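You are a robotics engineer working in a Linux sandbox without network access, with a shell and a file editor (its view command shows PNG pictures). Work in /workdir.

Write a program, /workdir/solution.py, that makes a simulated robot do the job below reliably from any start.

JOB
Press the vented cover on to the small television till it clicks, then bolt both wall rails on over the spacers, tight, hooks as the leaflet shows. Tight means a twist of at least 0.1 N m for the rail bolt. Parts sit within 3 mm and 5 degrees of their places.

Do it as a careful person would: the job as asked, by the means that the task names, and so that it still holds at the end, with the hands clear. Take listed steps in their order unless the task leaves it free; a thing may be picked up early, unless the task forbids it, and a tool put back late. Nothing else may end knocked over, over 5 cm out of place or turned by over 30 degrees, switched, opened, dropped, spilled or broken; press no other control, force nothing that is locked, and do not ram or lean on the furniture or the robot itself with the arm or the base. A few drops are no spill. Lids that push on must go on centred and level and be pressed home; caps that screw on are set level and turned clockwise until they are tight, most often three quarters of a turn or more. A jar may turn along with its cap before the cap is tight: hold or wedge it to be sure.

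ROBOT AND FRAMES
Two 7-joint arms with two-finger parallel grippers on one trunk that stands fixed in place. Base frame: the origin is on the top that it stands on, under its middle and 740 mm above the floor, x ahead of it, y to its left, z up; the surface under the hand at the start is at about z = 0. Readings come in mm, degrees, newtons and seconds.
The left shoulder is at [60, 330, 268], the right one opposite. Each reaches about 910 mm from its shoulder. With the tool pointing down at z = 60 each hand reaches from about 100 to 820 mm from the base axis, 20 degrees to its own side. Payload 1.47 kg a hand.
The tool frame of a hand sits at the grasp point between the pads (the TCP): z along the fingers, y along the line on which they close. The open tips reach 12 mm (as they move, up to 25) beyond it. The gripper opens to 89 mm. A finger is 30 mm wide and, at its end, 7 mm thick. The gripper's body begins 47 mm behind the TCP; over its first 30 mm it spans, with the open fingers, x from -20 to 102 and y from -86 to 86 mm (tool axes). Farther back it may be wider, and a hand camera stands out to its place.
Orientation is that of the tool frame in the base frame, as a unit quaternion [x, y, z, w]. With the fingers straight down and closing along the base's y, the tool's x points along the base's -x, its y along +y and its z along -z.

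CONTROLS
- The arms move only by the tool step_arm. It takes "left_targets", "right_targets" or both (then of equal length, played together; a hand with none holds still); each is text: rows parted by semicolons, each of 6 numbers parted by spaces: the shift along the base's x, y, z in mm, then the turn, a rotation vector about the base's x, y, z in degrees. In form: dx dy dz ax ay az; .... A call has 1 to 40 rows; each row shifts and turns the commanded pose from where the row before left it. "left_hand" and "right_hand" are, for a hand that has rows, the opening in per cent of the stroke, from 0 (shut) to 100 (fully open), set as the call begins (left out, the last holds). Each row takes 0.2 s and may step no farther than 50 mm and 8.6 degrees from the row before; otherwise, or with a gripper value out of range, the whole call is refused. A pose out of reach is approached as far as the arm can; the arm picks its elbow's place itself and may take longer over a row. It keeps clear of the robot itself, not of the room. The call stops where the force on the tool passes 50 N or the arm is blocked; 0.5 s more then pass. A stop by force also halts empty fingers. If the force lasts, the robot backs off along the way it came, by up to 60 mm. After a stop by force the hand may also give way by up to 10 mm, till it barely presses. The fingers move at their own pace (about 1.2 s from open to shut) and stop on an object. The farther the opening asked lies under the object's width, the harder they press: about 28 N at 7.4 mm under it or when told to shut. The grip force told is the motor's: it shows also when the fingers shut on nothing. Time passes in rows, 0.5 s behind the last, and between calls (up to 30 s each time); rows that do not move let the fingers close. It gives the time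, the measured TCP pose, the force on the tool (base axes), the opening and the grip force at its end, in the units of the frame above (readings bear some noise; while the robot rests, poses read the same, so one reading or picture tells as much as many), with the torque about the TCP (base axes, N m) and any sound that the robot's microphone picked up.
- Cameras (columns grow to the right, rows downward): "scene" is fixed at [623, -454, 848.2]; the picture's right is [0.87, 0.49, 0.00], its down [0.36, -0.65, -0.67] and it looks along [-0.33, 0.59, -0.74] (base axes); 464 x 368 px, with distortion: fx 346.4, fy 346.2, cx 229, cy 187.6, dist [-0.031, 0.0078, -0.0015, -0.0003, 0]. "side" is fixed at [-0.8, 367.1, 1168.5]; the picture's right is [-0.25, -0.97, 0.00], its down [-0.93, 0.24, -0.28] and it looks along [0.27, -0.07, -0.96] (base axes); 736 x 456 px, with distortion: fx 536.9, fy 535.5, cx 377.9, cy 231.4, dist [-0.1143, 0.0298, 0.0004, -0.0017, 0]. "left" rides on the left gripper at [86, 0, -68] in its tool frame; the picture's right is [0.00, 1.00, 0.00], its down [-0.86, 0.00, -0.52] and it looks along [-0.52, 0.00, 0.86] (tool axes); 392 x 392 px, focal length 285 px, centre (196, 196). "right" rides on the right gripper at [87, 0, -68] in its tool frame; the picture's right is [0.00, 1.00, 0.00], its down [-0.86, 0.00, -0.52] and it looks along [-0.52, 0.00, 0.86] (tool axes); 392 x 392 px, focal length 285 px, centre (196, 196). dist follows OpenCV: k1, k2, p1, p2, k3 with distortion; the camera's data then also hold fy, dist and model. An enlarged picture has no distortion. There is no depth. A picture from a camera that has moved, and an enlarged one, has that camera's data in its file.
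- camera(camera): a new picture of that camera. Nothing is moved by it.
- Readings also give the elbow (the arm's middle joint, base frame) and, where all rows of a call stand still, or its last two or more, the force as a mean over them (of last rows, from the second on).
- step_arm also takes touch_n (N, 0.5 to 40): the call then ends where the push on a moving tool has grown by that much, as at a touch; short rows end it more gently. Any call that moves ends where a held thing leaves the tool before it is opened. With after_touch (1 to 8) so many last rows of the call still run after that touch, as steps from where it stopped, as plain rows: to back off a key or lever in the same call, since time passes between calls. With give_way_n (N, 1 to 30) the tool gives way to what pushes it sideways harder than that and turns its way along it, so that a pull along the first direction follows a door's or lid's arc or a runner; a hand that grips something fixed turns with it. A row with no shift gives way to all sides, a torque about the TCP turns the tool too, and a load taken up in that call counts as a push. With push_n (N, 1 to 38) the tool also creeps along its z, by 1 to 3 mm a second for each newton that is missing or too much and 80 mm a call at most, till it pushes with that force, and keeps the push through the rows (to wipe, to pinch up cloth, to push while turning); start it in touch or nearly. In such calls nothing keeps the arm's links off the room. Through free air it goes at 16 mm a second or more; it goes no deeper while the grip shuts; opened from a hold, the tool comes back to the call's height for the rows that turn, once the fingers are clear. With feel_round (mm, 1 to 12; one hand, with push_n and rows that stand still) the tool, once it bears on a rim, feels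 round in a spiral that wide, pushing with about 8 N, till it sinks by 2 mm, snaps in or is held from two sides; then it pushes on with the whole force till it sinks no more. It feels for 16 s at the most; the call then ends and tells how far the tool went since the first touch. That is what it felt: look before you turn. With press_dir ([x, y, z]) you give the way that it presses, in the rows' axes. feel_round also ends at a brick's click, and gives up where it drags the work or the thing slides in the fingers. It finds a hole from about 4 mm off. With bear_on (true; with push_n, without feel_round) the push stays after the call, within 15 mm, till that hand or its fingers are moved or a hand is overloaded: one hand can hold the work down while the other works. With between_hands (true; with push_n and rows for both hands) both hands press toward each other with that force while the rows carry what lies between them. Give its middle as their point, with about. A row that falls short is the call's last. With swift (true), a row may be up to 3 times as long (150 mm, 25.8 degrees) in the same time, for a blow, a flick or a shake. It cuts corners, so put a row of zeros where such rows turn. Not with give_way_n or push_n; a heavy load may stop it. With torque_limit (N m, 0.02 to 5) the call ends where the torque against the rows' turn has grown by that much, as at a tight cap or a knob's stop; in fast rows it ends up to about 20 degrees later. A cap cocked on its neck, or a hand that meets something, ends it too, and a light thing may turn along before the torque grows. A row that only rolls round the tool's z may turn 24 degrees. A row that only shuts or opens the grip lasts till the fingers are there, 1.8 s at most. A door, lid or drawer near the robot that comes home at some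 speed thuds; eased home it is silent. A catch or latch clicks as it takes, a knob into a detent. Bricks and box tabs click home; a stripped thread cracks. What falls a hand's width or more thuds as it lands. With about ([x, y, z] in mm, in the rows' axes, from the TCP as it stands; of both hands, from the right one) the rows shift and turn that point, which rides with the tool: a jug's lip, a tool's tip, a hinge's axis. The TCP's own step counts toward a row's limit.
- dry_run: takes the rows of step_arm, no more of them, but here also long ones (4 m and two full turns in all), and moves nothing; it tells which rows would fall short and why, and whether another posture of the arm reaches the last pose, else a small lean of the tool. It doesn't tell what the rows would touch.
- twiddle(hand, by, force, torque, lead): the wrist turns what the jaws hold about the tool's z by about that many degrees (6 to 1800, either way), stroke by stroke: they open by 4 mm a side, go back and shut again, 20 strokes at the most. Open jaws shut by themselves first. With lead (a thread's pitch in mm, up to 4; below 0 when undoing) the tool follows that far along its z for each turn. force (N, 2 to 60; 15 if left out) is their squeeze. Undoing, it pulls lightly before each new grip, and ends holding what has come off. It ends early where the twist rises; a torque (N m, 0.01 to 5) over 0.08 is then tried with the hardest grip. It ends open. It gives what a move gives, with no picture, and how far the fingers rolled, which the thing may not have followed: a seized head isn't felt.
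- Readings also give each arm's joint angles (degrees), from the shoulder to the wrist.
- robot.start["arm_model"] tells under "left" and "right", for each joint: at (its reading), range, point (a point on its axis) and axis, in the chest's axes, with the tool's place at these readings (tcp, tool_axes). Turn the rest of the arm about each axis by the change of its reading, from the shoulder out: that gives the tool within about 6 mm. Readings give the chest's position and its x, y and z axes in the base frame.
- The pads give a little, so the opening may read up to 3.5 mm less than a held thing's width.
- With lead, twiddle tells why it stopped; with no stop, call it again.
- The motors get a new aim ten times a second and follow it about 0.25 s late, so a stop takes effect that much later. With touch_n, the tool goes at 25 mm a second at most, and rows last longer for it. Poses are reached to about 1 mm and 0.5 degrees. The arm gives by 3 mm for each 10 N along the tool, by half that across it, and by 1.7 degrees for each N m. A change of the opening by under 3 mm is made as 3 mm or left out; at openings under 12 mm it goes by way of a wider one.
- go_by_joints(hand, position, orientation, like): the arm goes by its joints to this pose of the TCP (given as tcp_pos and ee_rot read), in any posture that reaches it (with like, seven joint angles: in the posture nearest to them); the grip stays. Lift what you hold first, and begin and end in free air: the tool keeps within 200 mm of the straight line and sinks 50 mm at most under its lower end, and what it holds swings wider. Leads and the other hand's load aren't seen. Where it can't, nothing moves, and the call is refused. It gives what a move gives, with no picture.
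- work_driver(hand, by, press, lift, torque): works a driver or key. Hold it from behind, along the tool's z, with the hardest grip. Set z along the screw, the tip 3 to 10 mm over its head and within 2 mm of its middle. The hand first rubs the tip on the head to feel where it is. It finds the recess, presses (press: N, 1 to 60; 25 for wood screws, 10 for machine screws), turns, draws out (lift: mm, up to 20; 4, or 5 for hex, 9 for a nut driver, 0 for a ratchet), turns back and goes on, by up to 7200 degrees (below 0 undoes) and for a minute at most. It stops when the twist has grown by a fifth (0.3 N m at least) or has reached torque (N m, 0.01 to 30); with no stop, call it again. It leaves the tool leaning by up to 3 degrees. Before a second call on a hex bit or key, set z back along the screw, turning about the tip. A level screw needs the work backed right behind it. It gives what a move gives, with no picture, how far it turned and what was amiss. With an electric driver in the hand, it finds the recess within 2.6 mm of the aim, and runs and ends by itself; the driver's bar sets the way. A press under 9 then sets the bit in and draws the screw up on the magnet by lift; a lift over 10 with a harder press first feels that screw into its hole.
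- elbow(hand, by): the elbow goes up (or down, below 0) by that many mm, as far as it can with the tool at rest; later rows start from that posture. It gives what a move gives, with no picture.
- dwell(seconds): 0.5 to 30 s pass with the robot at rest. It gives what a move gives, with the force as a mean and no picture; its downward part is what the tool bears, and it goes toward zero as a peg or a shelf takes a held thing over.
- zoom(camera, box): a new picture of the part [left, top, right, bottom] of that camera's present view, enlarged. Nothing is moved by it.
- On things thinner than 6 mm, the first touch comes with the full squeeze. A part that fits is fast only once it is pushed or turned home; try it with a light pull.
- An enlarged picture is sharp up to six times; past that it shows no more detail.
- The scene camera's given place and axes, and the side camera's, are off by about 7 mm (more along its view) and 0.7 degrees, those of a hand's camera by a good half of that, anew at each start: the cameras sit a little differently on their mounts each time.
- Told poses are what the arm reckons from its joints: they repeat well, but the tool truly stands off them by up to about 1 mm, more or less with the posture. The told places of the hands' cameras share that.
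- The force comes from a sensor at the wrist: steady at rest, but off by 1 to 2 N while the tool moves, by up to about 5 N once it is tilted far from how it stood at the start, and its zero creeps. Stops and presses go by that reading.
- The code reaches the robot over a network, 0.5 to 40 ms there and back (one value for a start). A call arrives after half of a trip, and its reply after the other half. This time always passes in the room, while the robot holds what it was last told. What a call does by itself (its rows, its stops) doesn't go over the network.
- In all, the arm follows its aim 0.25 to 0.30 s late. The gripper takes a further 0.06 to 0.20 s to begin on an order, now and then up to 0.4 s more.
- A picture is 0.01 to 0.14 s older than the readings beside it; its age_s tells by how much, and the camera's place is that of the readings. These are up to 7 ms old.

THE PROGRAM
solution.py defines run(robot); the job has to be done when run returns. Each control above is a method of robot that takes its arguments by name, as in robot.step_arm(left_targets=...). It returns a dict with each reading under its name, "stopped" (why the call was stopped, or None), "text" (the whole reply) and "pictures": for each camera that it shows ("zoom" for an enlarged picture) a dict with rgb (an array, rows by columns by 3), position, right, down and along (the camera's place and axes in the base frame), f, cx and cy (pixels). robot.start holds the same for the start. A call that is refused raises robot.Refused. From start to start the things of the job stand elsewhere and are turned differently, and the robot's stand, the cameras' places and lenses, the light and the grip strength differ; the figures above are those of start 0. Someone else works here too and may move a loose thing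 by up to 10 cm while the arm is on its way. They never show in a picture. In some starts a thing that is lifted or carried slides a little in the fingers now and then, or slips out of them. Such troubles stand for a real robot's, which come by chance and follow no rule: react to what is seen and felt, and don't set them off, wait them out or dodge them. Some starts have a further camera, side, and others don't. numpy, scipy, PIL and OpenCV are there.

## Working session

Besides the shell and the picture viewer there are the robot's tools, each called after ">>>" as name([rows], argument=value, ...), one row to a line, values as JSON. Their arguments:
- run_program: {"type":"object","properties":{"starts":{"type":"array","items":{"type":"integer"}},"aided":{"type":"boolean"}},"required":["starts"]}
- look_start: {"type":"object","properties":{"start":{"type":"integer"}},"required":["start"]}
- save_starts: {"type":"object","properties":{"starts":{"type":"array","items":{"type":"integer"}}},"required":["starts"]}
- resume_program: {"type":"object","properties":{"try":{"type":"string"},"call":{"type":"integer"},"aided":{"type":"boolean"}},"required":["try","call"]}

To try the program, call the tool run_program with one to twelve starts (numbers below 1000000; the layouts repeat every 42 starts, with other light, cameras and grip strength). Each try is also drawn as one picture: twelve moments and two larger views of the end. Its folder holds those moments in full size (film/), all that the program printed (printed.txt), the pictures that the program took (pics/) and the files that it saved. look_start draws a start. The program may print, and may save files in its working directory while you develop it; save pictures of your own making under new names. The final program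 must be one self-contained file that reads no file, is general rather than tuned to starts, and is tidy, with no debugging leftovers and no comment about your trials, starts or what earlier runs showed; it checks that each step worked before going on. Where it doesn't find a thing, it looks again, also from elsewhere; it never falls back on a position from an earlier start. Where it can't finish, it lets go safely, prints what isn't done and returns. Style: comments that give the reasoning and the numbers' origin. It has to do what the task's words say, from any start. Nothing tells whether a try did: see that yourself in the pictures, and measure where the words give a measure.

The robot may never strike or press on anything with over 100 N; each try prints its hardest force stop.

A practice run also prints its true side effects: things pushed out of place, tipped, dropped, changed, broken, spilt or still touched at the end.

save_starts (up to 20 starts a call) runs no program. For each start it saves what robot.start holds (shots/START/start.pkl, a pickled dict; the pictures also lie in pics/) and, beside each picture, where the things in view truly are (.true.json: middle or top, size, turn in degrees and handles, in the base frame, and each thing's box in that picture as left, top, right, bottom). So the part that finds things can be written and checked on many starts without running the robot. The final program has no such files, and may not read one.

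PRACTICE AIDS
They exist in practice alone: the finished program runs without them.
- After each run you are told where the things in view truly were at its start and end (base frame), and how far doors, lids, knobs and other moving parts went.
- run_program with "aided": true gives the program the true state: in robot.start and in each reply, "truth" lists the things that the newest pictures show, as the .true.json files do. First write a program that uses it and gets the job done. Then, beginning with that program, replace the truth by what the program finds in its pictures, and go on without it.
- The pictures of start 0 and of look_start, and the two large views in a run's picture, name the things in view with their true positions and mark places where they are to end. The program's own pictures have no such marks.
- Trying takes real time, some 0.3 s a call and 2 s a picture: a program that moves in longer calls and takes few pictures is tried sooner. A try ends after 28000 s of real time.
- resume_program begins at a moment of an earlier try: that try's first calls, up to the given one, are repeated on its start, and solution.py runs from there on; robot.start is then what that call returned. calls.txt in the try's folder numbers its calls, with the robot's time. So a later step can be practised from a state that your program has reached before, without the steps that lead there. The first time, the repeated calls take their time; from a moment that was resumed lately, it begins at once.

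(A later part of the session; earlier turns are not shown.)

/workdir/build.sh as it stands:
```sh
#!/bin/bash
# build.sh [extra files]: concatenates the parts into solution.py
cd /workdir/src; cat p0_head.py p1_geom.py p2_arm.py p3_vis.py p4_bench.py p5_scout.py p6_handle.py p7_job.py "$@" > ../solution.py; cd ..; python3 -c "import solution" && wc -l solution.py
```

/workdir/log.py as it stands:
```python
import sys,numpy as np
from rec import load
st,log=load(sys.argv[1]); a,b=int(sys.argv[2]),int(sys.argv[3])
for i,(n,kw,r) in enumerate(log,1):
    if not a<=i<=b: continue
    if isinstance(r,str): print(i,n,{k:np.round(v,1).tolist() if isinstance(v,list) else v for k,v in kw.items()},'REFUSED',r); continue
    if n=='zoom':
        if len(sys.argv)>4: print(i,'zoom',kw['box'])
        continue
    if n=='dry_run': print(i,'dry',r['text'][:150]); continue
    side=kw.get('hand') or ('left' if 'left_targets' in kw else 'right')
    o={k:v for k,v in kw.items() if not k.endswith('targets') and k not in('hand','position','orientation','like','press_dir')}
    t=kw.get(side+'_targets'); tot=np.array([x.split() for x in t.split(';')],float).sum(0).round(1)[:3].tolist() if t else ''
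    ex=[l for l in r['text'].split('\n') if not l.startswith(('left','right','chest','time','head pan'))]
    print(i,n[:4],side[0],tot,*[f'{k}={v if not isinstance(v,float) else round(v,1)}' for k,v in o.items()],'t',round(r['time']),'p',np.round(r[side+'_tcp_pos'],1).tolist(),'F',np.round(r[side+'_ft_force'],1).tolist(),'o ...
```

```bash
cd /workdir && cat src/dev.py && cat src/p4_bench.py && ./build.sh dev.py && echo built
```

```text
# ===== development only: record every call for offline replay
import pickle, time, traceback
class Rec:
    def __init__(s, robot):
        s._r = robot; s.start = robot.start; s.Refused = robot.Refused; s.log = []
    def __getattr__(s, name):
        def call(**kw):
            try:
                r = getattr(s._r, name)(**kw)
            except s._r.Refused as e:
                s.log.append((name, kw, str(e))); raise
            keep = dict(r); keep['pictures'] = {k: dict(p, rgb=cv2.imencode('.png', p['rgb'])[1]) for k, p in r.get('pictures', {}).items()}
            s.log.append((name, kw, keep))
            return r
        return call
_run = run
def run(robot):
    global REC
    REC = rec = Rec(robot); t0 = time.process_time()
    try:
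        _run(rec)
    except Exception:
        print(traceback.format_exc()[-1500:])
    finally:
        pickle.dump((robot.start, rec.log), open('rec.pkl', 'wb'))
        print('calls', len(rec.log), 'cpu', round(time.process_time() - t0))
LOG = []
def note(*a):
    if 'REC' not in globals(): return LOG.append(a)
    open('notes.txt', 'a').write(' '.join(str(x) for x in (len(REC.log), *a)).replace('\n', ' ') + '\n')
    if str(a[0]).startswith('TROUBLE'): print(len(REC.log), *a)
NAMES = {'spacer': 'rail spacer', 'bolt': 'rail bolt', 'rail': 'short wall rail', 'cover': 'vented cover', 'driver': 'electric cross screwdriver'}
def peek(arm):
    """aided runs only: log the true pose of the held thing against the believed one"""
    if 'truth' not in REC.start: return
    if arm is None or arm.held is None:
        T = REC._r.camera(camera='scene')['truth']; T = T['things'] if isinstance(T, dict) else T
        note('truth', [(t['name'][-8:], t['centre'], t.get('yaw'), t.get('tilt')) for t in T]); return
    T = REC._r.camera(camera=arm.side)['truth']; T = T['things'] if isinstance(T, dict) else T
    k = arm.held.kind; pose = arm.pose * arm.grip
    if k == 'driver': note('bolts', [[round(v) for v in t['centre']] for t in T if t['name'] == NAMES['bolt']])
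    mid = pose([0, 0, {'spacer': 7, 'bolt': 13, 'rail': 13, 'cover': 19.5, 'driver': 153}[k]])
    c = [t for t in T if t['name'] == NAMES[k]]
    if not c: note('peek', k, 'unseen'); return
    t = min(c, key=lambda t: norm(t['centre'] - mid))
    note('peek', k, 'off(tool)', ((t['centre'] - mid) @ arm.pose.R).round(1), 'tilt', t.get('tilt'), round(pose.tilt, 1), 'yaw', round(wrap(t['yaw'] - pose.yaw, 90)) if k in ('rail', 'cover', 'driver') else '')
# ----------------------------------------------------------------------- finding loose things

def hulls(shot, thing):
    """The outline of each solid of a thing as this camera sees it: (own corners, pixels)."""
    for solid in thing.solids():
        pixels = shot.project(thing.pose(solid)).astype(np.float32)
        order = cv2.convexHull(pixels, clockwise=True, returnPoints=False)[:, 0]
        yield solid[order], pixels[order]


def stencil(shot, thing):
    mask = np.zeros(shot.rgb.shape[:2], np.uint8)
    for _, pixels in hulls(shot, thing):
        cv2.fillConvexPoly(mask, np.round(np.clip(pixels, -2000, 3000) * 8).astype(np.int32), 1, shift=3)
    return mask > 0


def silhouette(shot, thing, spacing):
    """The outline of a thing against the bench, as a light patch."""
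    parts = list(hulls(shot, thing))
    edges = []
    for corners, own in parts:
        for start, end in zip(corners, np.roll(corners, -1, 0)):
            inset = (end - start) / (2 * (count := int(norm(end - start) / spacing) + 1))
            for edge in line(start + inset, end - inset * 0.99, 1, count):
                pixel = shot.project(thing.pose(edge[:3])).tolist()
                if all(other is own or cv2.pointPolygonTest(other, pixel, False) < 0 for _, other in parts):
                    edges.append(edge)
    return np.array(edges)


def rail_slots(polarity, z):
    return np.concatenate([oblong(x, half, 3.5, z, polarity, half / 4) for x, half in ((-50, 6), (0, 20), (50, 6))])


def cover_holes(polarity):
    return np.concatenate([circle(8.5, boss + 23 * UP, polarity, 24) for boss in BOSSES])


def centroid(mask):
    return np.argwhere(mask).mean(0)[::-1]


def overlap(mask, other):
    return (mask & other).sum() / (mask | other).sum()


def lying(kind, yaw):
    """The pose of a toppled spacer or bolt at the origin, its top end toward `yaw`."""
    tilt, height = {"spacer": (90.0, 8.0), "bolt": (83.5, 3.0)}[kind]   # a bolt rests on head and tip
    return level(0, 0, height, yaw) * nudge([0, 0, 0, 0, tilt, 0])


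class BenchView:
    """A picture of the bench, in which parts are told from the wood by their colour.

    Wood has log(red / blue) of about 0.6, in shadow too; black, white and steel parts lie some
    0.4 under that whatever the camera's colour cast. `strange` is 0 on wood and 1 on such parts.
    """

    def __init__(self, shot, room):
        self.shot, self.room = shot, room
        self.logs = np.log(cv2.GaussianBlur(shot.rgb, (0, 0), 1.0) + 6)
        warmth = self.logs[..., 0] - self.logs[..., 2]
        self.ground = shot.on_plane(np.moveaxis(np.indices(warmth.shape)[::-1], 0, -1), 0)
        bench = room.on_bench(self.ground)
        usual = np.clip(np.percentile(warmth[bench], 85), 0.4, 0.9) if bench.any() else 0.6
        wood = (bench & (abs(warmth - usual) < 0.25)).astype(np.float32)
        # The varnish pales where a lamp is mirrored in it, so compare with the wood close by.
        window = (len(warmth) // 5,) * 2
        nearby = (cv2.blur(warmth * wood, window) + 0.02 * (usual - 0.05)) / (cv2.blur(wood, window) + 0.02)
        self.strange = np.clip((nearby - warmth) / 0.38, 0, 1).astype(np.float32)
        yellow = 2 * self.logs[..., 1] - self.logs[..., 0] - self.logs[..., 2]
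        self.yellow = (yellow - np.median(yellow[wood > 0] if wood.any() else 0)) * (self.strange < 0.5)

    def is_gone(self, thing):
        """True where bare wood shows in the place of a thing."""
        if thing.kind not in ("cover", "spacer", "rail", "bolt", "other") or not self.shot.shows(thing.middle(), 12):
            return False
        mask = stencil(self.shot, thing)
        return mask.any() and self.strange[mask].mean() < 0.25

    def refine(self, thing, reach):
        """Fit a thing's outline, leaving it on the bench; gives the pose and how well it agrees."""
        shot = self.shot.showing(100 + 60 * self.strange)
        frame = level(*thing.middle()[:2])
        own = frame.inverse() * thing.pose
        outline = silhouette(shot, thing, 1.5 if thing.small else 5)
        if thing.kind == "rail":    # wood shows through the slots
            outline = np.r_[outline, rail_slots(-1, 1.5)]
        turn = 12 if thing.toppled else 0 if thing.small else 5
        grain = 1.2 if thing.small else 3
        pose, agreement = fit(shot, moved(outline, own), frame, [reach, reach, 0, 0, 0, turn], grain)
        return pose * own, agreement

    def rectangles(self, image, length, width, least, turns):
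        """Places where a rectangle is higher in `image` than a band round it, the best first."""
        cell = 3.0
        middle = self.shot.on_plane([len(image) / 2] * 2, 12)
        half = cell * int(min(520, 0.9 * norm(middle - self.shot.camera.p)) / cell)
        view, places = self.shot.plan(level(*middle), half, cell, image.astype(np.float32))
        known = np.isfinite(view)
        steps = np.arange(-42, 43) * cell
        best, best_yaw = np.zeros(view.shape), np.zeros(view.shape)
        for yaw in np.arange(0, turns, 3):
            c, s = np.cos(np.radians(yaw)), np.sin(np.radians(yaw))
            out = np.maximum(abs(steps[:, None] * c + steps * s) - length / 2,
                             abs(steps * c - steps[:, None] * s) - width / 2)
            score = (mean_over(np.where(known, view, 0), out < -2)
                     - mean_over(np.where(known, view, 0.5 * least), (out > 3) & (out < 12)))
            best_yaw[score > best], best = yaw, np.maximum(best, score)
        best *= self.room.on_bench(places) & (prism_gaps(places, self.room.furniture()) > 0)
        while best.max() > least:
            at = np.unravel_index(best.argmax(), best.shape)
            yield level(*places[at][:2], 0, best_yaw[at])
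            u, v, _ = np.moveaxis(level(*places[at], best_yaw[at]).inverse()(places), -1, 0)
            best[(abs(u) < length) & (abs(v) < width)] = 0

    def lightness(self, pose, place, half):
        """The log brightness over a small level square on a thing; NaN where it is out of sight.

        Wood counts as black, so that the bench beyond a part is not taken for a label or a hook.
        """
        view, _ = self.shot.plan(pose * Pose(place), half, 1.0, self.logs[..., 1] * (self.strange > 0.35))
        return view + (np.nan if self.shot.is_behind_finger(pose(place)) else 0)

    def covers(self):
        """The cover; of its four possible turns the right one has the white bar code at x = -63."""
        for pose in self.rectangles(self.strange, 165, 165, 0.55, 90):
            turns = [pose * level(0, 0, 0, yaw) for yaw in (0, 90, 180, 270)]
            # A sheen makes a whole patch light, a label only its lightest part.
            patches = [self.lightness(turn, [-56, 0, 23], 15) for turn in turns]
            labels = np.percentile(patches, 96, axis=(1, 2)) - 0.4 * np.percentile(patches, 60, axis=(1, 2))
            if np.isfinite(labels).all() and labels.max() > np.sort(labels)[-2] + 0.15:
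                pose, agreement = self.refine(Thing("cover", turns[labels.argmax()]), 14)
                if agreement > 0.55:
                    yield Thing("cover", pose)

    def hook(self, pose):
        """1 where a rail's steel hook shows at the end of its x, -1 where it is missing, else 0.

        A glint on the black floor can be as light, but has no sharp edge; a light thing beyond
        the rail's end has one, but is wider.
        """
        view = self.lightness(pose, [90, 0, 26], 24)
        along, across = view[:, 16:33].mean(1), view[20:29].mean(0)
        top, edge = along[20:29].mean(), (along[13:22] - along[8:17]).max()
        floor = np.fmin(*(self.lightness(pose, [x, 0, 2], 5).mean() for x in (-32, 32)))
        return int(top > floor + 0.5 and edge > 0.4 and top > across[[2, -3]].max() + 0.3) - int(top < floor + 0.25)

    def rails(self):
        for pose in self.rectangles(self.strange, 200, 36, 0.55, 180):
            fits = [self.refine(Thing("rail", pose * level(0, 0, 0, yaw)), 21) for yaw in (0, 180)]
            votes = self.hook(fits[0][0]) - self.hook(fits[1][0])
            pose, agreement = fits[votes < 0]
            if votes and agreement > 0.7:
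                yield Thing("rail", pose, votes=abs(votes))

    def bolt_blocks(self):
        """The bolts' wooden block: yellower than the bench, with four dark holes 34 mm apart."""
        def holes(radius):
            return np.array([circle(radius, [x, 0, 18], -1, 16) for x in (-51, -17, 17, 51)])

        for pose in self.rectangles(self.yellow, 136, 32, 0.03, 180):
            pose, _ = fit(self.shot, holes(3).reshape(-1, 7), pose, [10, 9, 0, 0, 0, 4], 1.5)
            pit, rim = (self.shot.sample(self.shot.project(pose(holes(radius)[..., :3])), self.logs[..., 0])
                        for radius in (0.5, 6))
            if (rim.min(1) > pit.mean(1) + 0.25).all():
                yield Thing("bolt block", pose)

    def drivers(self):
        """The electric driver, by the white cross on its blue top, and the block it stands in."""
        blueness = np.minimum(self.logs[..., 2] - self.logs[..., 0], (self.logs[..., 2] - self.logs[..., 1]) / 0.6)
        for least in (0.55, 0.35, 0.2):     # a lamp mirrored in the top pales it
            blue = blueness > least
            marks, _ = ndimage.label(ndimage.binary_fill_holes(blue) & ~blue)
            for mark in np.flatnonzero(np.bincount(marks.ravel())[1:] > 20) + 1:
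                points = self.shot.on_plane(np.argwhere(marks == mark)[:, ::-1], DRIVER_TOP)
                middle = points.mean(0)
                arms = (points - middle) @ [1, 1j, 0]
                fourfold = (arms**4).sum() / (abs(arms) ** 4).sum()
                ring = self.shot.project(middle + circle(14, 0, 0)[None, :, :3])
                # Black things look blue in a cold light, and their grain has all sorts of shapes,
                # so the cross has also to be lighter than its ring by more than any grain.
                red = self.shot.rgb[..., 0]
                if (4 < abs(arms).max() < 11 and abs(fourfold) > 0.3 and self.room.on_bench(middle)
                        and self.shot.sample(ring, blue.astype(np.float32)).mean() > 0.95
                        and red[marks == mark].mean() > 1.2 * self.shot.sample(ring, red).mean() + 15):
                    # The block's long side faces the one who works here.
                    yaw = wrap(np.degrees(np.angle(fourfold)) / 4, 90) + 90
                    return [Thing("driver", level(*middle[:2], DRIVER_TOP - 220, yaw))]
        return []

    def patches(self, strange):
        """The patches of a mask that lie on the open bench: (mask, middle, area in square mm)."""
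        labels, _ = ndimage.label(strange)
        rim = np.r_[labels[0], labels[-1], labels[:, 0], labels[:, -1]]
        for label in np.setdiff1d(np.flatnonzero(np.bincount(labels.ravel()) > 25), np.r_[0, rim]):
            mask = ndimage.binary_fill_holes(labels == label)
            middle = self.shot.on_plane(centroid(mask), 12)
            if self.room.on_bench(middle, 5) and prism_gaps(middle, self.room.furniture()) > 0:
                yield mask, middle, mask.sum() * self.shot.pixel_size(middle) ** 2

    def bore(self, thing):
        """From -1 to 1: how clearly a spacer's dark bore shows where it should; 0 if seen edge-on."""
        eye = thing.pose.inverse()(self.shot.camera.p) - 7 * UP
        if thing.kind != "spacer" or abs(eye[2]) < 0.3 * norm(eye):
            return 0.0
        rings = thing.pose([circle(radius, 14 * UP * (eye[2] > 0), 0)[:, :3] for radius in (1.5, 5.6)])
        hole, face = self.shot.sample(self.shot.project(rings), self.logs[..., 1]).mean(1)
        return np.clip(np.nan_to_num((face - hole) / 0.1 - 1), -1, 1)

    def identify(self, mask, hidden=None):
        """The spacer or bolt whose silhouette covers a patch best, and how well.

        What is partly `hidden` is taken to stand: too little of it shows to tell otherwise.
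        """
        guesses = [Thing(kind, level(0, 0)) for kind in ("spacer", "bolt")]
        if hidden is None:
            hidden = np.False_
            guesses += [Thing("spacer", lying("spacer", yaw)) for yaw in range(0, 180, 10)]
            guesses += [Thing("bolt", lying("bolt", yaw)) for yaw in range(0, 360, 10)]
        aim, scores = centroid(mask), []
        for guess in guesses:
            z = guess.middle()[2]
            place = self.shot.on_plane(aim, z)
            guess.pose = guess.pose.shifted(place - guess.middle())
            guess.pose = guess.pose.shifted(place - self.shot.on_plane(centroid(stencil(self.shot, guess)), z))
            # Things stand until they are upset, and a spacer's outline is much alike either way.
            scores.append(overlap(stencil(self.shot, guess) & ~hidden, mask)
                          + 0.03 * (not guess.toppled) + 0.05 * self.bore(guess))
        return guesses[np.argmax(scores)], max(scores)

    def huddled(self):
        """Spacers and bolts that touch something large, which is what a 40 mm disc fits into."""
        strange, size = self.strange > 0.5, self.shot.pixel_size(self.ground)
        core = ndimage.distance_transform_edt(strange) * size > 20
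        large = core.any() & (ndimage.distance_transform_edt(~core) * size < 20.5)
        for thing in self.room.things:
            if thing.kind in ("rail", "cover"):
                large |= ndimage.binary_dilation(stencil(self.shot, thing), iterations=2)
        beside = ndimage.binary_dilation(large, iterations=3)
        for mask, middle, area in self.patches(ndimage.binary_opening(strange & ~large, iterations=2)):
            if 60 < area < 520 and beside[mask].any() and not self.shot.is_behind_finger(middle):
                thing, _ = self.identify(mask, large)
                thing.pose, agreement = self.refine(thing, 5)
                # The corner of a box passes one of these two tests at most.
                if agreement > 0.62 and overlap(stencil(self.shot, thing) & ~large, mask) > 0.78:
                    yield thing

    def things(self):
        """All that is recognised here; what else lies clear of the rest is an obstacle."""
        found = [*self.covers(), *self.rails(), *self.bolt_blocks(), *self.drivers()]
        taken = np.zeros(self.strange.shape, bool)
        for thing in found + [t for t in self.room.things if t.kind in ("driver", "tool block")]:
            taken |= stencil(self.shot, thing)
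        for mask, _, area in self.patches(self.strange > 0.5):
            if taken[mask].mean() > 0.2 or area < 60:
                continue
            thing, score = self.identify(mask) if area < 520 else (None, 0)
            if score < 0.72:
                points = self.shot.on_plane(np.argwhere(mask)[:, ::-1], 12)[:, :2]
                (x, y), (length, width), yaw = cv2.minAreaRect(points.astype(np.float32))
                if max(length, width) > 260 or min(length, width) > 60:
                    continue
                thing = Thing("other", level(x, y, 0, yaw), [(0, 0, length / 2, width / 2, 0, 0, 32)])
            found.append(thing)
        return found + [thing for thing in self.huddled() if not taken[stencil(self.shot, thing)].all()]


def edges_on_set(shot, thing):
    """The outline by which a part shows against the set's dark grey back."""
    eye = thing.pose.inverse()(shot.camera.p)
    if thing.kind == "cover":       # its holes, its label and its rim
        return np.r_[pierced(cover_holes(-1), eye, 2), oblong(-54.5, 16, 28, 23, 1, 2), oblong(0, 80, 85, 23, 0, 6)]
    outline = silhouette(shot, thing, 5 if thing.kind == "rail" else 1.5)
    if thing.kind == "rail":        # black, but at some angles it shines
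        outline[:, 6] = 0
        return np.r_[outline, pierced(rail_slots(0, 2), eye, 2), oblong(90, 10, 15, 26, 1, 1.5)]
    if thing.kind == "spacer" and abs(eye[2]) > 0.5 * norm(eye):
        return np.r_[outline, circle(3.2, 14 * UP * (eye[2] > 0), -1, 16)]
    return outline


def refine_on_set(shots, thing, spans, grain, axis=UP):
    """Fit a part to such edges, turning it about its middle; the z of `spans` lies along `axis`."""
    heading = spin(UP, bearing(thing.pose.R[:, 1]) - 90)
    frame = Pose(thing.middle(), Rotation.align_vectors([axis], [UP])[0].as_matrix() @ heading)
    own = frame.inverse() * thing.pose
    # A round part has no roll to tell, and one that stands no turn at all.
    leans = thing.pose.tilt > 1
    free = [1, 1, 1, 0, leans, leans] if thing.small else 1
    views = [(shot, moved(edges_on_set(shot, thing), own)) for shot in shots]
    pose, agreement = fit_views(views, frame, np.multiply(spans, free), grain)
    return replace(thing, pose=pose * own), agreement


def blanked(shot, things):
    """The picture without these things."""
    rgb = shot.rgb.copy()
    for thing in things:
        rgb[ndimage.binary_dilation(stencil(shot, thing), iterations=2)] = np.nan
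    return replace(shot, rgb=rgb)


def find_fallen(shots, kind, place):
    """A part within 120 mm of a place, at any height and slant, or None.

    The first picture is from straight above, where height and slant make little difference, and
    gives the place and turn. The others then give the rest.
    """
    # A small part may stand, lean or lie. A large one looks larger on the cover than on the set's back.
    small = kind in ("spacer", "bolt")
    poses = [nudge([0, 0, 0, 0, tilt, 0]) for tilt in (0, 45, 90)] if small else [Pose(z * UP) for z in (0, 35)]
    starts = [Thing(kind, pose.shifted(place), on_set=True) for pose in poses]
    grain, tried = 1.6 if small else 5.0, []
    for _ in range(3):
        above, matches = blanked(shots[0], tried), []
        for thing in starts:
            thing, _ = refine_on_set([above], thing, [120, 120, 0, 0, 0, 180], grain)
            tried.append(thing)
            for _ in range(2):
                thing, _ = refine_on_set(shots, thing, [0, 0, 45, 30, 30, 0], grain, above.camera.p - thing.middle())
                thing, _ = refine_on_set(shots, thing, [2 * grain, 2 * grain, 2 * grain, 5, 5, 5], grain)
            matches.append(refine_on_set(shots, thing, [1, 1, 1, 2, 2, 2], grain / 2))
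            note("fallen", kind, round(matches[-1][1], 2), matches[-1][0].middle().round(1), round(bearing(matches[-1][0].pose.R[:, 1])), round(matches[-1][0].pose.tilt))
        thing, agreement = max(matches, key=lambda match: match[1])
        if agreement > (0.78 if kind == "bolt" else 0.7):   # any light strip is two thirds of a bolt
            return thing
    return None


2259 solution.py
built
```

>>> run_program(starts=[328], aided=true)

```text
start 328: the program ran to its end; ended at 404 s after 393 calls; force stops 0; side effects: none; picture: runs/046_start328/film.png
truly, at the start (base frame, mm): rail spacer middle [391.0, 642.0, 7.0], turned 163.0 degrees; rail spacer middle [560.0, 369.0, 7.0], turned -94.0 degrees; rail spacer middle [443.0, 478.0, 7.0], turned 47.0 degrees; rail spacer middle [165.0, 240.0, 7.0], turned -138.0 degrees; short wall rail middle [296.0, -180.0, 13.0], turned -91.0 degrees; short wall rail middle [396.0, -417.0, 13.0], turned 89.0 degrees; vented cover middle [213.0, 469.0, 19.0], turned -163.0 degrees; rail bolt middle [115.0, -233.0, 13.0], turned -72.0 degrees; rail bolt middle [228.0, -359.0, 13.0], turned -162.0 degrees; rail bolt middle [152.0, -200.0, 13.0], turned 11.0 degrees; rail bolt middle [163.0, -239.0, 13.0], turned -54.0 degrees; electric cross screwdriver middle [549.0, -208.0, 159.0], turned -101.0 degrees; way bar (green end pushed in: it drives in; red: o middle [544.0, -207.0, 108.0], slid to 5.0 (shut -5.0, open 5.0); leaflet middle [631.0, 110.0, 133.0], turned -90.0 degrees; small television middle [357.0, 110.0, 33.0], turned -90.0 degrees; cross screwdriver middle [499.0, 491.0, 15.0], turned -84.0 degrees
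truly, at the end (base frame, mm): rail spacer middle [301.0, 60.0, 62.0], turned 57.0 degrees; rail spacer middle [401.0, 60.0, 62.0], turned -49.0 degrees; rail spacer middle [301.0, 159.0, 62.0], turned -10.0 degrees; rail spacer middle [400.0, 159.0, 62.0], turned -127.0 degrees; short wall rail middle [351.0, 60.0, 82.0], turned -90.0 degrees; short wall rail middle [351.0, 159.0, 82.0], turned -90.0 degrees; vented cover middle [350.0, 110.0, 56.0], turned -90.0 degrees; rail bolt middle [101.0, -184.0, 13.0], turned -72.0 degrees; rail bolt middle [301.0, 60.0, 67.0], turned -12.0 degrees; rail bolt middle [152.0, -200.0, 13.0], turned 11.0 degrees; rail bolt middle [401.0, 60.0, 67.0], turned -101.0 degrees; coin middle [170.0, 892.0, 209.0], turned -90.0 degrees; coin middle [120.0, 902.0, 209.0], turned -90.0 degrees
truly, parts that move: way bar (green end pushed in: it drives in; red: o slides from -5 (shut) to 5 (open) mm: 5 at the start, 5 to 5 on the way, 5 at the end; electric cross screwdriver shaft turns from 0 (shut) to 360 (open) degrees: 0 at the start, 0 to 0 on the way, 0 at the end
178 TROUBLE fit_spacer (3,) the spacer is not where it was
341 TROUBLE fit_bolt (2,) go_by_joints was refused: it found no way there; nothing moved
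344 TROUBLE fit_bolt (2,) go_by_joints was refused: it found no way there; nothing moved
345 TROUBLE fit_bolt (2,) go_by_joints was refused: it found no way there; nothing moved
347 TROUBLE fit_bolt (2,) go_by_joints was refused: it found no way there; nothing moved
348 TROUBLE fit_bolt (2,) go_by_joints was refused: it found no way there; nothing moved
349 TROUBLE fit_bolt (2,) go_by_joints was refused: it found no way there; nothing moved
351 TROUBLE fit_bolt (2,) go_by_joints was refused: it found no way there; nothing moved
352 TROUBLE fit_bolt (2,) go_by_joints was refused: it found no way there; nothing moved
Stopped, as go_by_joints was refused: it found no way there; nothing moved. Not done: put in bolt 3, put in bolt 4, tighten bolt 1, tighten bolt 2, tighten bolt 3, tighten bolt 4, put the driver back
calls 358 cpu 36
```

```bash
cd /workdir && cat runs/046_start328/notes.txt | cut -c1-260 | grep -v "truth\|peek\|mark\|bore\|in hand" | head -90; python3 log.py runs/046_start328 325 358 | cut -c1-330
```

```text
24 cal right 32 0.16 err [4.002, -3.806, 12.251, -0.014, 0.334, 0.158] tv [350.19, 109.46, 0.0, -0.08]
44 cal left 32 0.25 err [3.958, -6.335, -0.319, -0.328, 0.38, -0.305] tv [348.82, 110.03, 0.0, 0.19]
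50 survey left [359. 602. 426.] {'cover': 1, 'spacer': 3, 'rail': 0, 'bolt': 0, 'driver': 0, 'bolt block': 0, 'other': 2}
56 survey left [ 265. -134.  438.] {'cover': 1, 'spacer': 3, 'rail': 2, 'bolt': 4, 'driver': 0, 'bolt block': 1, 'other': 2}
62 survey left [492. 583. 425.] {'cover': 1, 'spacer': 4, 'rail': 2, 'bolt': 4, 'driver': 0, 'bolt block': 1, 'other': 1}
68 survey left [ 384. -275.  438.] {'cover': 1, 'spacer': 4, 'rail': 2, 'bolt': 4, 'driver': 1, 'bolt block': 1, 'other': 1}
72 measure cover 1.0 [-0.1 -0.6  0. ]
75 measure cover 0.88 [0.  0.1 0. ]
78 grip cover left 35.9 [ 0.2  0.3 -0.3] 10
89 cover touch 0.7
91 cover -0.9 True [-10.    8.4  26.6]
97 measure spacer 1.0 [-0.6  1.   0. ]
100 measure spacer 1.0 [ 0.5 -0.9  0. ]
107 grip spacer left 15.1 [ 0.2  0.1 -0. ] 0
114   ring 1.0 1.38
120 spacer touch 0.2
123   ring 1.0 1.19
127 measure spacer 0.97 [ 0.1 -0.6  0. ]
130 measure spacer 0.99 [0.2 0.7 0. ]
136 grip spacer left 15.7 [ 0.3  0.1 -0.4] 10
143   ring 1.0 0.83
148 spacer touch -0.4
151   ring 1.0 1.06
154 measure spacer 0.94 [ 0.6 -0.4  0. ]
157 measure spacer 0.96 [-0.   0.6  0. ]
164 grip spacer left 15.7 [ 0.1 -0.6 -0.2] 0
170   ring 1.0 1.07
172 spacer touch -0.1
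175   ring 1.0 0.99
178 TROUBLE fit_spacer (3,) the spacer is not where it was
183 measure spacer 1.0 [ 0.3 -2.1  0. ]
186 measure spacer 0.97 [0.1 0.  0. ]
191 grip spacer left 14.9 [ 0.1 -0.3  0.2] 30
198   ring 1.0 1.0
203 spacer touch -0.2
206   ring 1.0 1.32
211 measure rail 0.99 [-0.1  0.2  0. ]
214 measure rail 0.99 [ 0.  -0.5  0. ]
221 grip rail right 34.0 [-0.2 -0.4  0.6] 0
228   ring 1.0 1.28
235 rail touch 0.1
238   slot 1.0 1.0 [0.4 0.2]
239   slot 1.0 1.0 [0.6 0.2]
239 rail error (array([0.5, 0.2]), -0.01)
243 measure rail 1.03 [ 0.1 -0.   0. ]
246 measure rail 0.96 [-0.4  0.5  0. ]
253 grip rail right 34.0 [ 0.1 -0.5 -0.1] 0
259   ring 1.0 1.24
266 rail touch -0.1
269   slot 1.0 1.0 [ 0.5 -0.3]
270   slot 1.0 1.0 [ 0.3 -0.4]
270 rail error (array([ 0.4, -0.3]), -0.06)
273 measure bolt 1.0 [ 0.2 -0.1  0. ]
276 measure bolt 0.9 [0.2 0.4 0. ]
279 grip bolt right 10.8 [ 0.7 -0.7  0. ] 20
286   slot 0.7 1.0 [ 0.4 -0. ]
292 bolt touch 0.0 [ 1.2 -0.6]
295   ring 0.82 1.51
298 measure bolt 0.66 [-2.9 -2.6  0. ]
301 measure bolt 0.64 [-0.   0.1  0. ]
308 grip bolt right 10.8 [ 0.4  0.2 -0.2] 30
316   slot 0.89 1.0 [ 0.4 -0.1]
318 bolt touch 14.8 [ 1.  -0.5]
324 bolt touch 2 -0.3
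327   ring 0.75 1.74
331 measure bolt 0.94 [-0.2  0.5  0. ]
334 measure bolt 1.0 [-0.5  0.4  0. ]
337 grip bolt right 10.8 [ 0.1  0.3 -0.1] 40
341 TROUBLE fit_bolt (2,) go_by_joints was refused: it found no way there; nothing moved
344 TROUBLE fit_bolt (2,) go_by_joints was refused: it found no way there; nothing moved
345 TROUBLE fit_bolt (2,) go_by_joints was refused: it found no way there; nothing moved
347 TROUBLE fit_bolt (2,) go_by_joints was refused: it found no way there; nothing moved
348 TROUBLE fit_bolt (2,) go_by_joints was refused: it found no way there; nothing moved
349 TROUBLE fit_bolt (2,) go_by_joints was refused: it found no way there; nothing moved
351 TROUBLE fit_bolt (2,) go_by_joints was refused: it found no way there; nothing moved
352 TROUBLE fit_bolt (2,) go_by_joints was refused: it found no way there; nothing moved
325 step r [0.0, 0.0, 0.0] right_hand=15.8 t 371 p [401.7, 59.3, 101.5] F [-0.1, 0.0, 0.1] o 13.5
326 step r [0.0, 0.0, 40.0] t 372 p [402.2, 59.5, 141.7] F [0.1, -0.1, -0.1] o 13.5
328 go_b r  t 374 p [158.6, 16.0, 174.7] F [0.1, 0.1, -0.2] o 13.5
329 go_b r  t 376 p [99.3, -178.2, 108.2] F [0.2, -0.4, -0.3] o 13.5
332 dry every row is in reach
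333 step r [8.6, -30.7, -38.3] right_hand=27.0 t 378 p [107.4, -208.9, 70.0] F [-0.3, -0.1, -0.3] o 23.5
335 step r [-0.5, 0.4, 0.0] t 379 p [107.5, -207.7, 70.0] F [-0.1, -0.2, -0.3] o 23.5
336 step r [5.0, -18.6, -23.0] touch_n=7 t 381 p [112.2, -226.8, 47.3] F [-0.3, 0.1, 0.1] o 23.5
337 step r [0.0, 0.0, 0.0] right_hand=0.0 t 383 p [112.2, -226.7, 47.3] F [-0.4, 0.0, 0.3] o 10.8
339 step r [-13.3, 49.7, 61.3] t 384 p [99.1, -176.5, 108.3] F [-0.1, -0.3, -0.6] o 10.8
341 go_by_joints {'hand': 'right', 'position': [132.2, 26.1, 205.8], 'like': [41.3, 4.2, 25.9, 117.2, 16.5, 88.3, 6.9], 'orientation': [0.8, 0.4, -0.3, 0.0]} REFUSED it found no way there; nothing moved
342 step r [0.0, 0.0, 8.0] t 386 p [98.6, -176.7, 115.8] F [-0.1, 0.0, -0.6] o 10.8
343 step r [0.0, 0.0, 49.0] t 388 p [98.6, -176.8, 165.3] F [-0.5, 0.0, -0.4] o 10.8
344 go_by_joints {'hand': 'right', 'position': [275.2, 97.1, 206.3], 'like': [49.7, 22.5, -1.2, 94.6, 29.2, 91.8, -138.3], 'orientation': [-0.0, 0.9, -0.0, -0.3]} REFUSED it found no way there; nothing moved
345 go_by_joints {'hand': 'right', 'position': [275.2, 97.1, 206.3], 'like': [49.7, 22.5, -1.2, 94.6, 29.2, 91.8, -138.3], 'orientation': [-0.0, 0.9, -0.0, -0.3]} REFUSED it found no way there; nothing moved
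346 go_by_joints {'hand': 'right', 'position': [113.4, -140.3, 144.4], 'like': [46.2, -22.1, 16.8, 152.2, 14.0, 80.7, -3.7], 'orientation': [0.8, 0.5, -0.3, 0.1]} REFUSED it found no way there; nothing moved
347 go_by_joints {'hand': 'right', 'position': [275.2, 97.1, 206.3], 'like': [49.7, 22.5, -1.2, 94.6, 29.2, 91.8, -138.3], 'orientation': [-0.0, 0.9, -0.0, -0.3]} REFUSED it found no way there; nothing moved
348 go_by_joints {'hand': 'right', 'position': [275.2, 97.1, 206.3], 'like': [49.7, 22.5, -1.2, 94.6, 29.2, 91.8, -138.3], 'orientation': [-0.0, 0.9, -0.0, -0.3]} REFUSED it found no way there; nothing moved
349 go_by_joints {'hand': 'right', 'position': [275.2, 97.1, 206.3], 'like': [49.7, 22.5, -1.2, 94.6, 29.2, 91.8, -138.3], 'orientation': [-0.0, 0.9, -0.0, -0.3]} REFUSED it found no way there; nothing moved
350 go_by_joints {'hand': 'right', 'position': [113.4, -140.3, 144.4], 'like': [46.2, -22.1, 16.8, 152.2, 14.0, 80.7, -3.7], 'orientation': [0.8, 0.5, -0.3, 0.1]} REFUSED it found no way there; nothing moved
351 go_by_joints {'hand': 'right', 'position': [275.2, 97.1, 206.3], 'like': [49.7, 22.5, -1.2, 94.6, 29.2, 91.8, -138.3], 'orientation': [-0.0, 0.9, -0.0, -0.3]} REFUSED it found no way there; nothing moved
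352 go_by_joints {'hand': 'right', 'position': [275.2, 97.1, 206.3], 'like': [49.7, 22.5, -1.2, 94.6, 29.2, 91.8, -138.3], 'orientation': [-0.0, 0.9, -0.0, -0.3]} REFUSED it found no way there; nothing moved
353 go_by_joints {'hand': 'right', 'position': [113.4, -140.3, 144.4], 'like': [46.2, -22.1, 16.8, 152.2, 14.0, 80.7, -3.7], 'orientation': [0.8, 0.5, -0.3, 0.1]} REFUSED it found no way there; nothing moved
354 step r [0.0, 0.0, -136.0] touch_n=3 t 397 p [98.7, -176.6, 47.1] F [-0.4, 0.0, 1.0] o 10.8 stopped in row 35 (right hand): the force on the tool changed by as much as was asked; the commanded pose now 
355 step r [0.0, 0.0, 0.0] right_hand=21.2 t 398 p [98.7, -176.6, 47.1] F [-0.1, -0.3, -0.1] o 18.9
356 step r [0.0, 0.0, 40.0] t 399 p [99.3, -176.4, 86.8] F [-0.1, -0.3, -0.4] o 18.9
357 go_b r  t 402 p [323.2, -299.5, 255.9] F [-0.1, 0.2, -0.4] o 18.9
358 go_b r  t 404 p [124.3, -570.9, 450.0] F [-0.2, 0.1, -0.3] o 18.9
```

View /workdir/runs/046_start328/film.png

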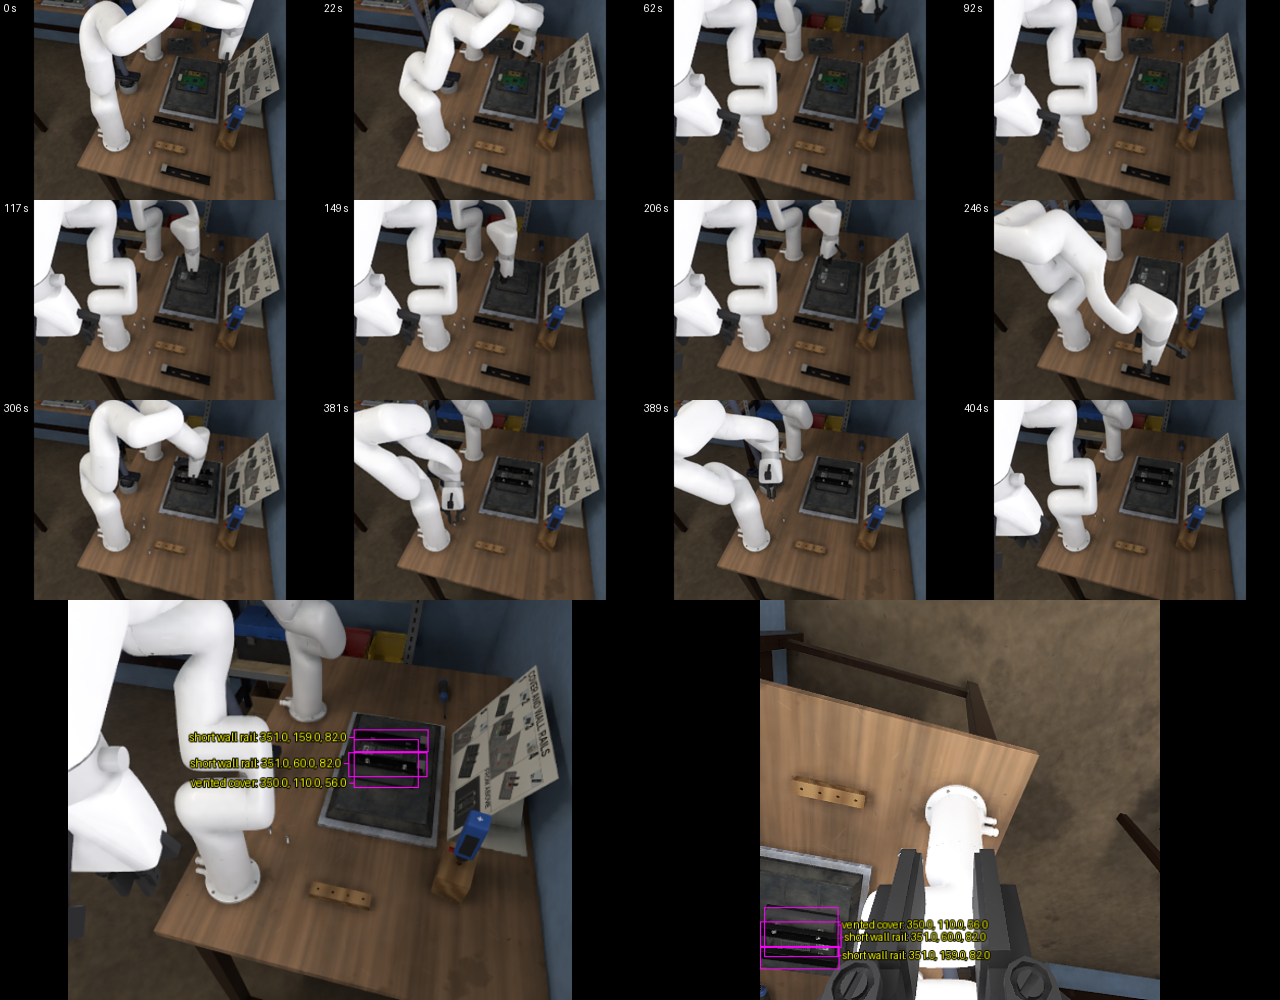

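```bash
cd /workdir; ls runs/045_start328/pics | head -5; ls runs/045_start328/pics | wc -l; cat runs/045_start328/pics/047_zoom.json; echo; sed -n 70,110p runs/045_start328/calls.txt | tr '\n' ';'; echo; sed -n 355,375p runs/046_start328/calls.txt | tr '\n' ';'; cat /tmp/m.py; sed -n 1,60p src/p3_vis.py
```

```text
000_left.json
000_left.png
000_right.json
000_right.png
000_scene.json
238

70 93.1 s go_by_joints;71 93.1 s zoom;72 94.1 s zoom;73 94.2 s dry_run;74 96.5 s step_arm;75 96.5 s zoom;76 97.5 s step_arm;77 98.5 s step_arm;78 99.4 s step_arm;79 100.4 s step_arm;80 101.3 s step_arm;81 103.7 s step_arm;82 105.0 s step_arm;83 106.7 s step_arm;84 106.7 s zoom;85 109.2 s go_by_joints;86 111.7 s go_by_joints;87 111.7 s zoom;88 112.9 s step_arm;89 115.4 s step_arm;90 116.8 s step_arm;91 118.1 s step_arm;92 120.1 s step_arm;93 121.6 s step_arm;94 124.1 s go_by_joints;95 125.6 s go_by_joints;96 125.6 s zoom;97 126.3 s zoom;98 126.3 s dry_run;99 128.2 s step_arm;100 128.2 s zoom;101 129.2 s step_arm;102 130.1 s step_arm;103 130.1 s zoom;104 132.3 s step_arm;105 133.2 s step_arm;106 134.9 s go_by_joints;107 136.5 s step_arm;108 136.5 s zoom;109 136.5 s zoom;110 136.5 s zoom;
355 376.4 s zoom;356 377.1 s zoom;357 377.2 s dry_run;358 378.3 s step_arm;359 378.3 s zoom;360 379.3 s step_arm;361 381.2 s step_arm;362 382.6 s step_arm;363 382.6 s zoom;364 382.6 s camera;365 384.0 s step_arm;366 384.0 s zoom;367 384.0 s camera;368 384.2 s camera;369 385.9 s step_arm;370 387.5 s step_arm;371 387.6 s camera;372 387.8 s camera;373 388.1 s camera;374 388.4 s camera;375 388.6 s camera;import sys,glob,os,cv2,numpy as np
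run,a,b=sys.argv[1],int(sys.argv[2]),int(sys.argv[3]); cols=int(sys.argv[4]) if len(sys.argv)>4 else 6; S=int(sys.argv[5]) if len(sys.argv)>5 else 250
fs=[f for f in sorted(glob.glob(run+'/pics/*.png')) if a<=int(os.path.basename(f)[:3])<=b]
ims=[]
for f in fs:
    im=cv2.resize(cv2.imread(f),(S,S),interpolation=cv2.INTER_AREA)
    im=(255*(im/255.)**0.7).astype(np.uint8)
    cv2.putText(im,os.path.basename(f)[:3],(3,15),0,0.5,(0,255,255),1); ims.append(im)
while len(ims)%cols: ims.append(np.zeros_like(ims[0]))
cv2.imwrite('v/a.png',np.vstack([np.hstack(ims[i:i+cols]) for i in range(0,len(ims),cols)]))
# --------------------------------------------------------------------------------------- vision

PICTURE = 392           # a hand camera's width and height in pixels,
FOCAL = 284.6           # and its nominal focal length; each picture tells its own


@dataclass
class Shot:
    """A picture, with the poses of the tool and of the calibrated camera when it was taken."""

    rgb: np.ndarray
    f: float
    centre: np.ndarray
    tool: Pose
    camera: Pose
    opening: float

    def project(self, points):
        v = (points - self.camera.p) @ self.camera.R
        return self.f * v[..., :2] / np.maximum(v[..., 2:], 1e-3) + self.centre

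    def on_plane(self, pixels, z):
        """Where the rays through these pixels meet the level plane at height z."""
        flat = (np.asarray(pixels, float) - self.centre) / self.f
        rays = np.concatenate([flat, np.ones_like(flat[..., :1])], -1) @ self.camera.R.T
        return self.camera.p + rays * ((z - self.camera.p[2]) / np.minimum(rays[..., 2:], -1e-3))

    def pixel_size(self, points):
        return norm(points - self.camera.p) / self.f

    def shows(self, points, border=3):
        pixels = self.project(points)
        return ((pixels > border) & (pixels < len(self.rgb) - 1 - border)).all(-1)

    def is_behind_finger(self, point):
        fingers, ray = hand_balls(self.opening)[:40], point - self.camera.p
        return (norm(np.cross(self.tool(fingers[:, :3]) - self.camera.p, ray / norm(ray))) < fingers[:, 3] + 4).any()

    def sample(self, pixels, image=None):
        """The picture's values at these pixels, NaN outside it."""
        image = self.rgb if image is None else image
        return cv2.remap(image, np.clip(pixels, -9, 9999).astype(np.float32), None, cv2.INTER_LINEAR,
                         borderValue=(np.nan,) * 3)

    def showing(self, image):
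        """The same view with a one-channel image in place of its colours."""
        return replace(self, rgb=np.dstack([image] * 3).astype(np.float32))

    def plan(self, frame, half, cell, image=None):
        """The level plane of `frame` as seen from straight above, and each cell's place."""
        steps = np.arange(-half, half + cell / 2, cell)
        places = frame(np.stack(np.meshgrid(steps, steps, [0.0], indexing="ij"), -1)[:, :, 0])
        return self.sample(self.project(places), image), places


# An outline is an array of edge points: place, tangent and polarity. Tangents run anticlockwise
# round a patch that is lighter (+1) or darker (-1) than its surroundings, or just different (0).

def circle(radius, centre, polarity, count=40, arc=(0, 360)):
    a = np.radians(np.linspace(*arc, count, endpoint=False))cat: runs/045_start328/pics/047_zoom.json: No such file or directory
```

```bash
cd /workdir && ls runs/045_start328/pics | tr '\n' ' ' | cut -c1-900; echo; cat runs/045_start328/pics/020_*.json; python3 /tmp/m.py runs/045_start328 17 42 8 190
```

```text
000_left.json 000_left.png 000_right.json 000_right.png 000_scene.json 000_scene.png 000_side.json 000_side.png 006_zoom.json 006_zoom.png 007_zoom.json 007_zoom.png 013_zoom.json 013_zoom.png 015_zoom.json 015_zoom.png 017_zoom.json 017_zoom.png 020_zoom.json 020_zoom.png 022_zoom.json 022_zoom.png 024_zoom.json 024_zoom.png 027_zoom.json 027_zoom.png 029_zoom.json 029_zoom.png 037_zoom.json 037_zoom.png 039_zoom.json 039_zoom.png 042_zoom.json 042_zoom.png 044_zoom.json 044_zoom.png 046_zoom.json 046_zoom.png 049_zoom.json 049_zoom.png 051_zoom.json 051_zoom.png 053_zoom.json 053_zoom.png 057_zoom.json 057_zoom.png 058_zoom.json 058_zoom.png 059_zoom.json 059_zoom.png 060_zoom.json 060_zoom.png 064_zoom.json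 064_zoom.png 065_zoom.json 065_zoom.png 066_zoom.json 066_zoom.png 067_zoom.json 067_zoom.png 071_zoom.json 071_zoom.png 072_zoom.json 072_zoom.png 073_zoom.json 073_zoom.png 074_z

{"position": [415.6, 228.8, 199.8], "right": [0.8436, -0.5369, -0.0048], "down": [-0.3884, -0.6163, 0.6851], "along": [-0.3707, -0.5762, -0.7284], "f": 413.1, "cx": 194.5, "cy": 196.0, "age_s": 0.088}
```

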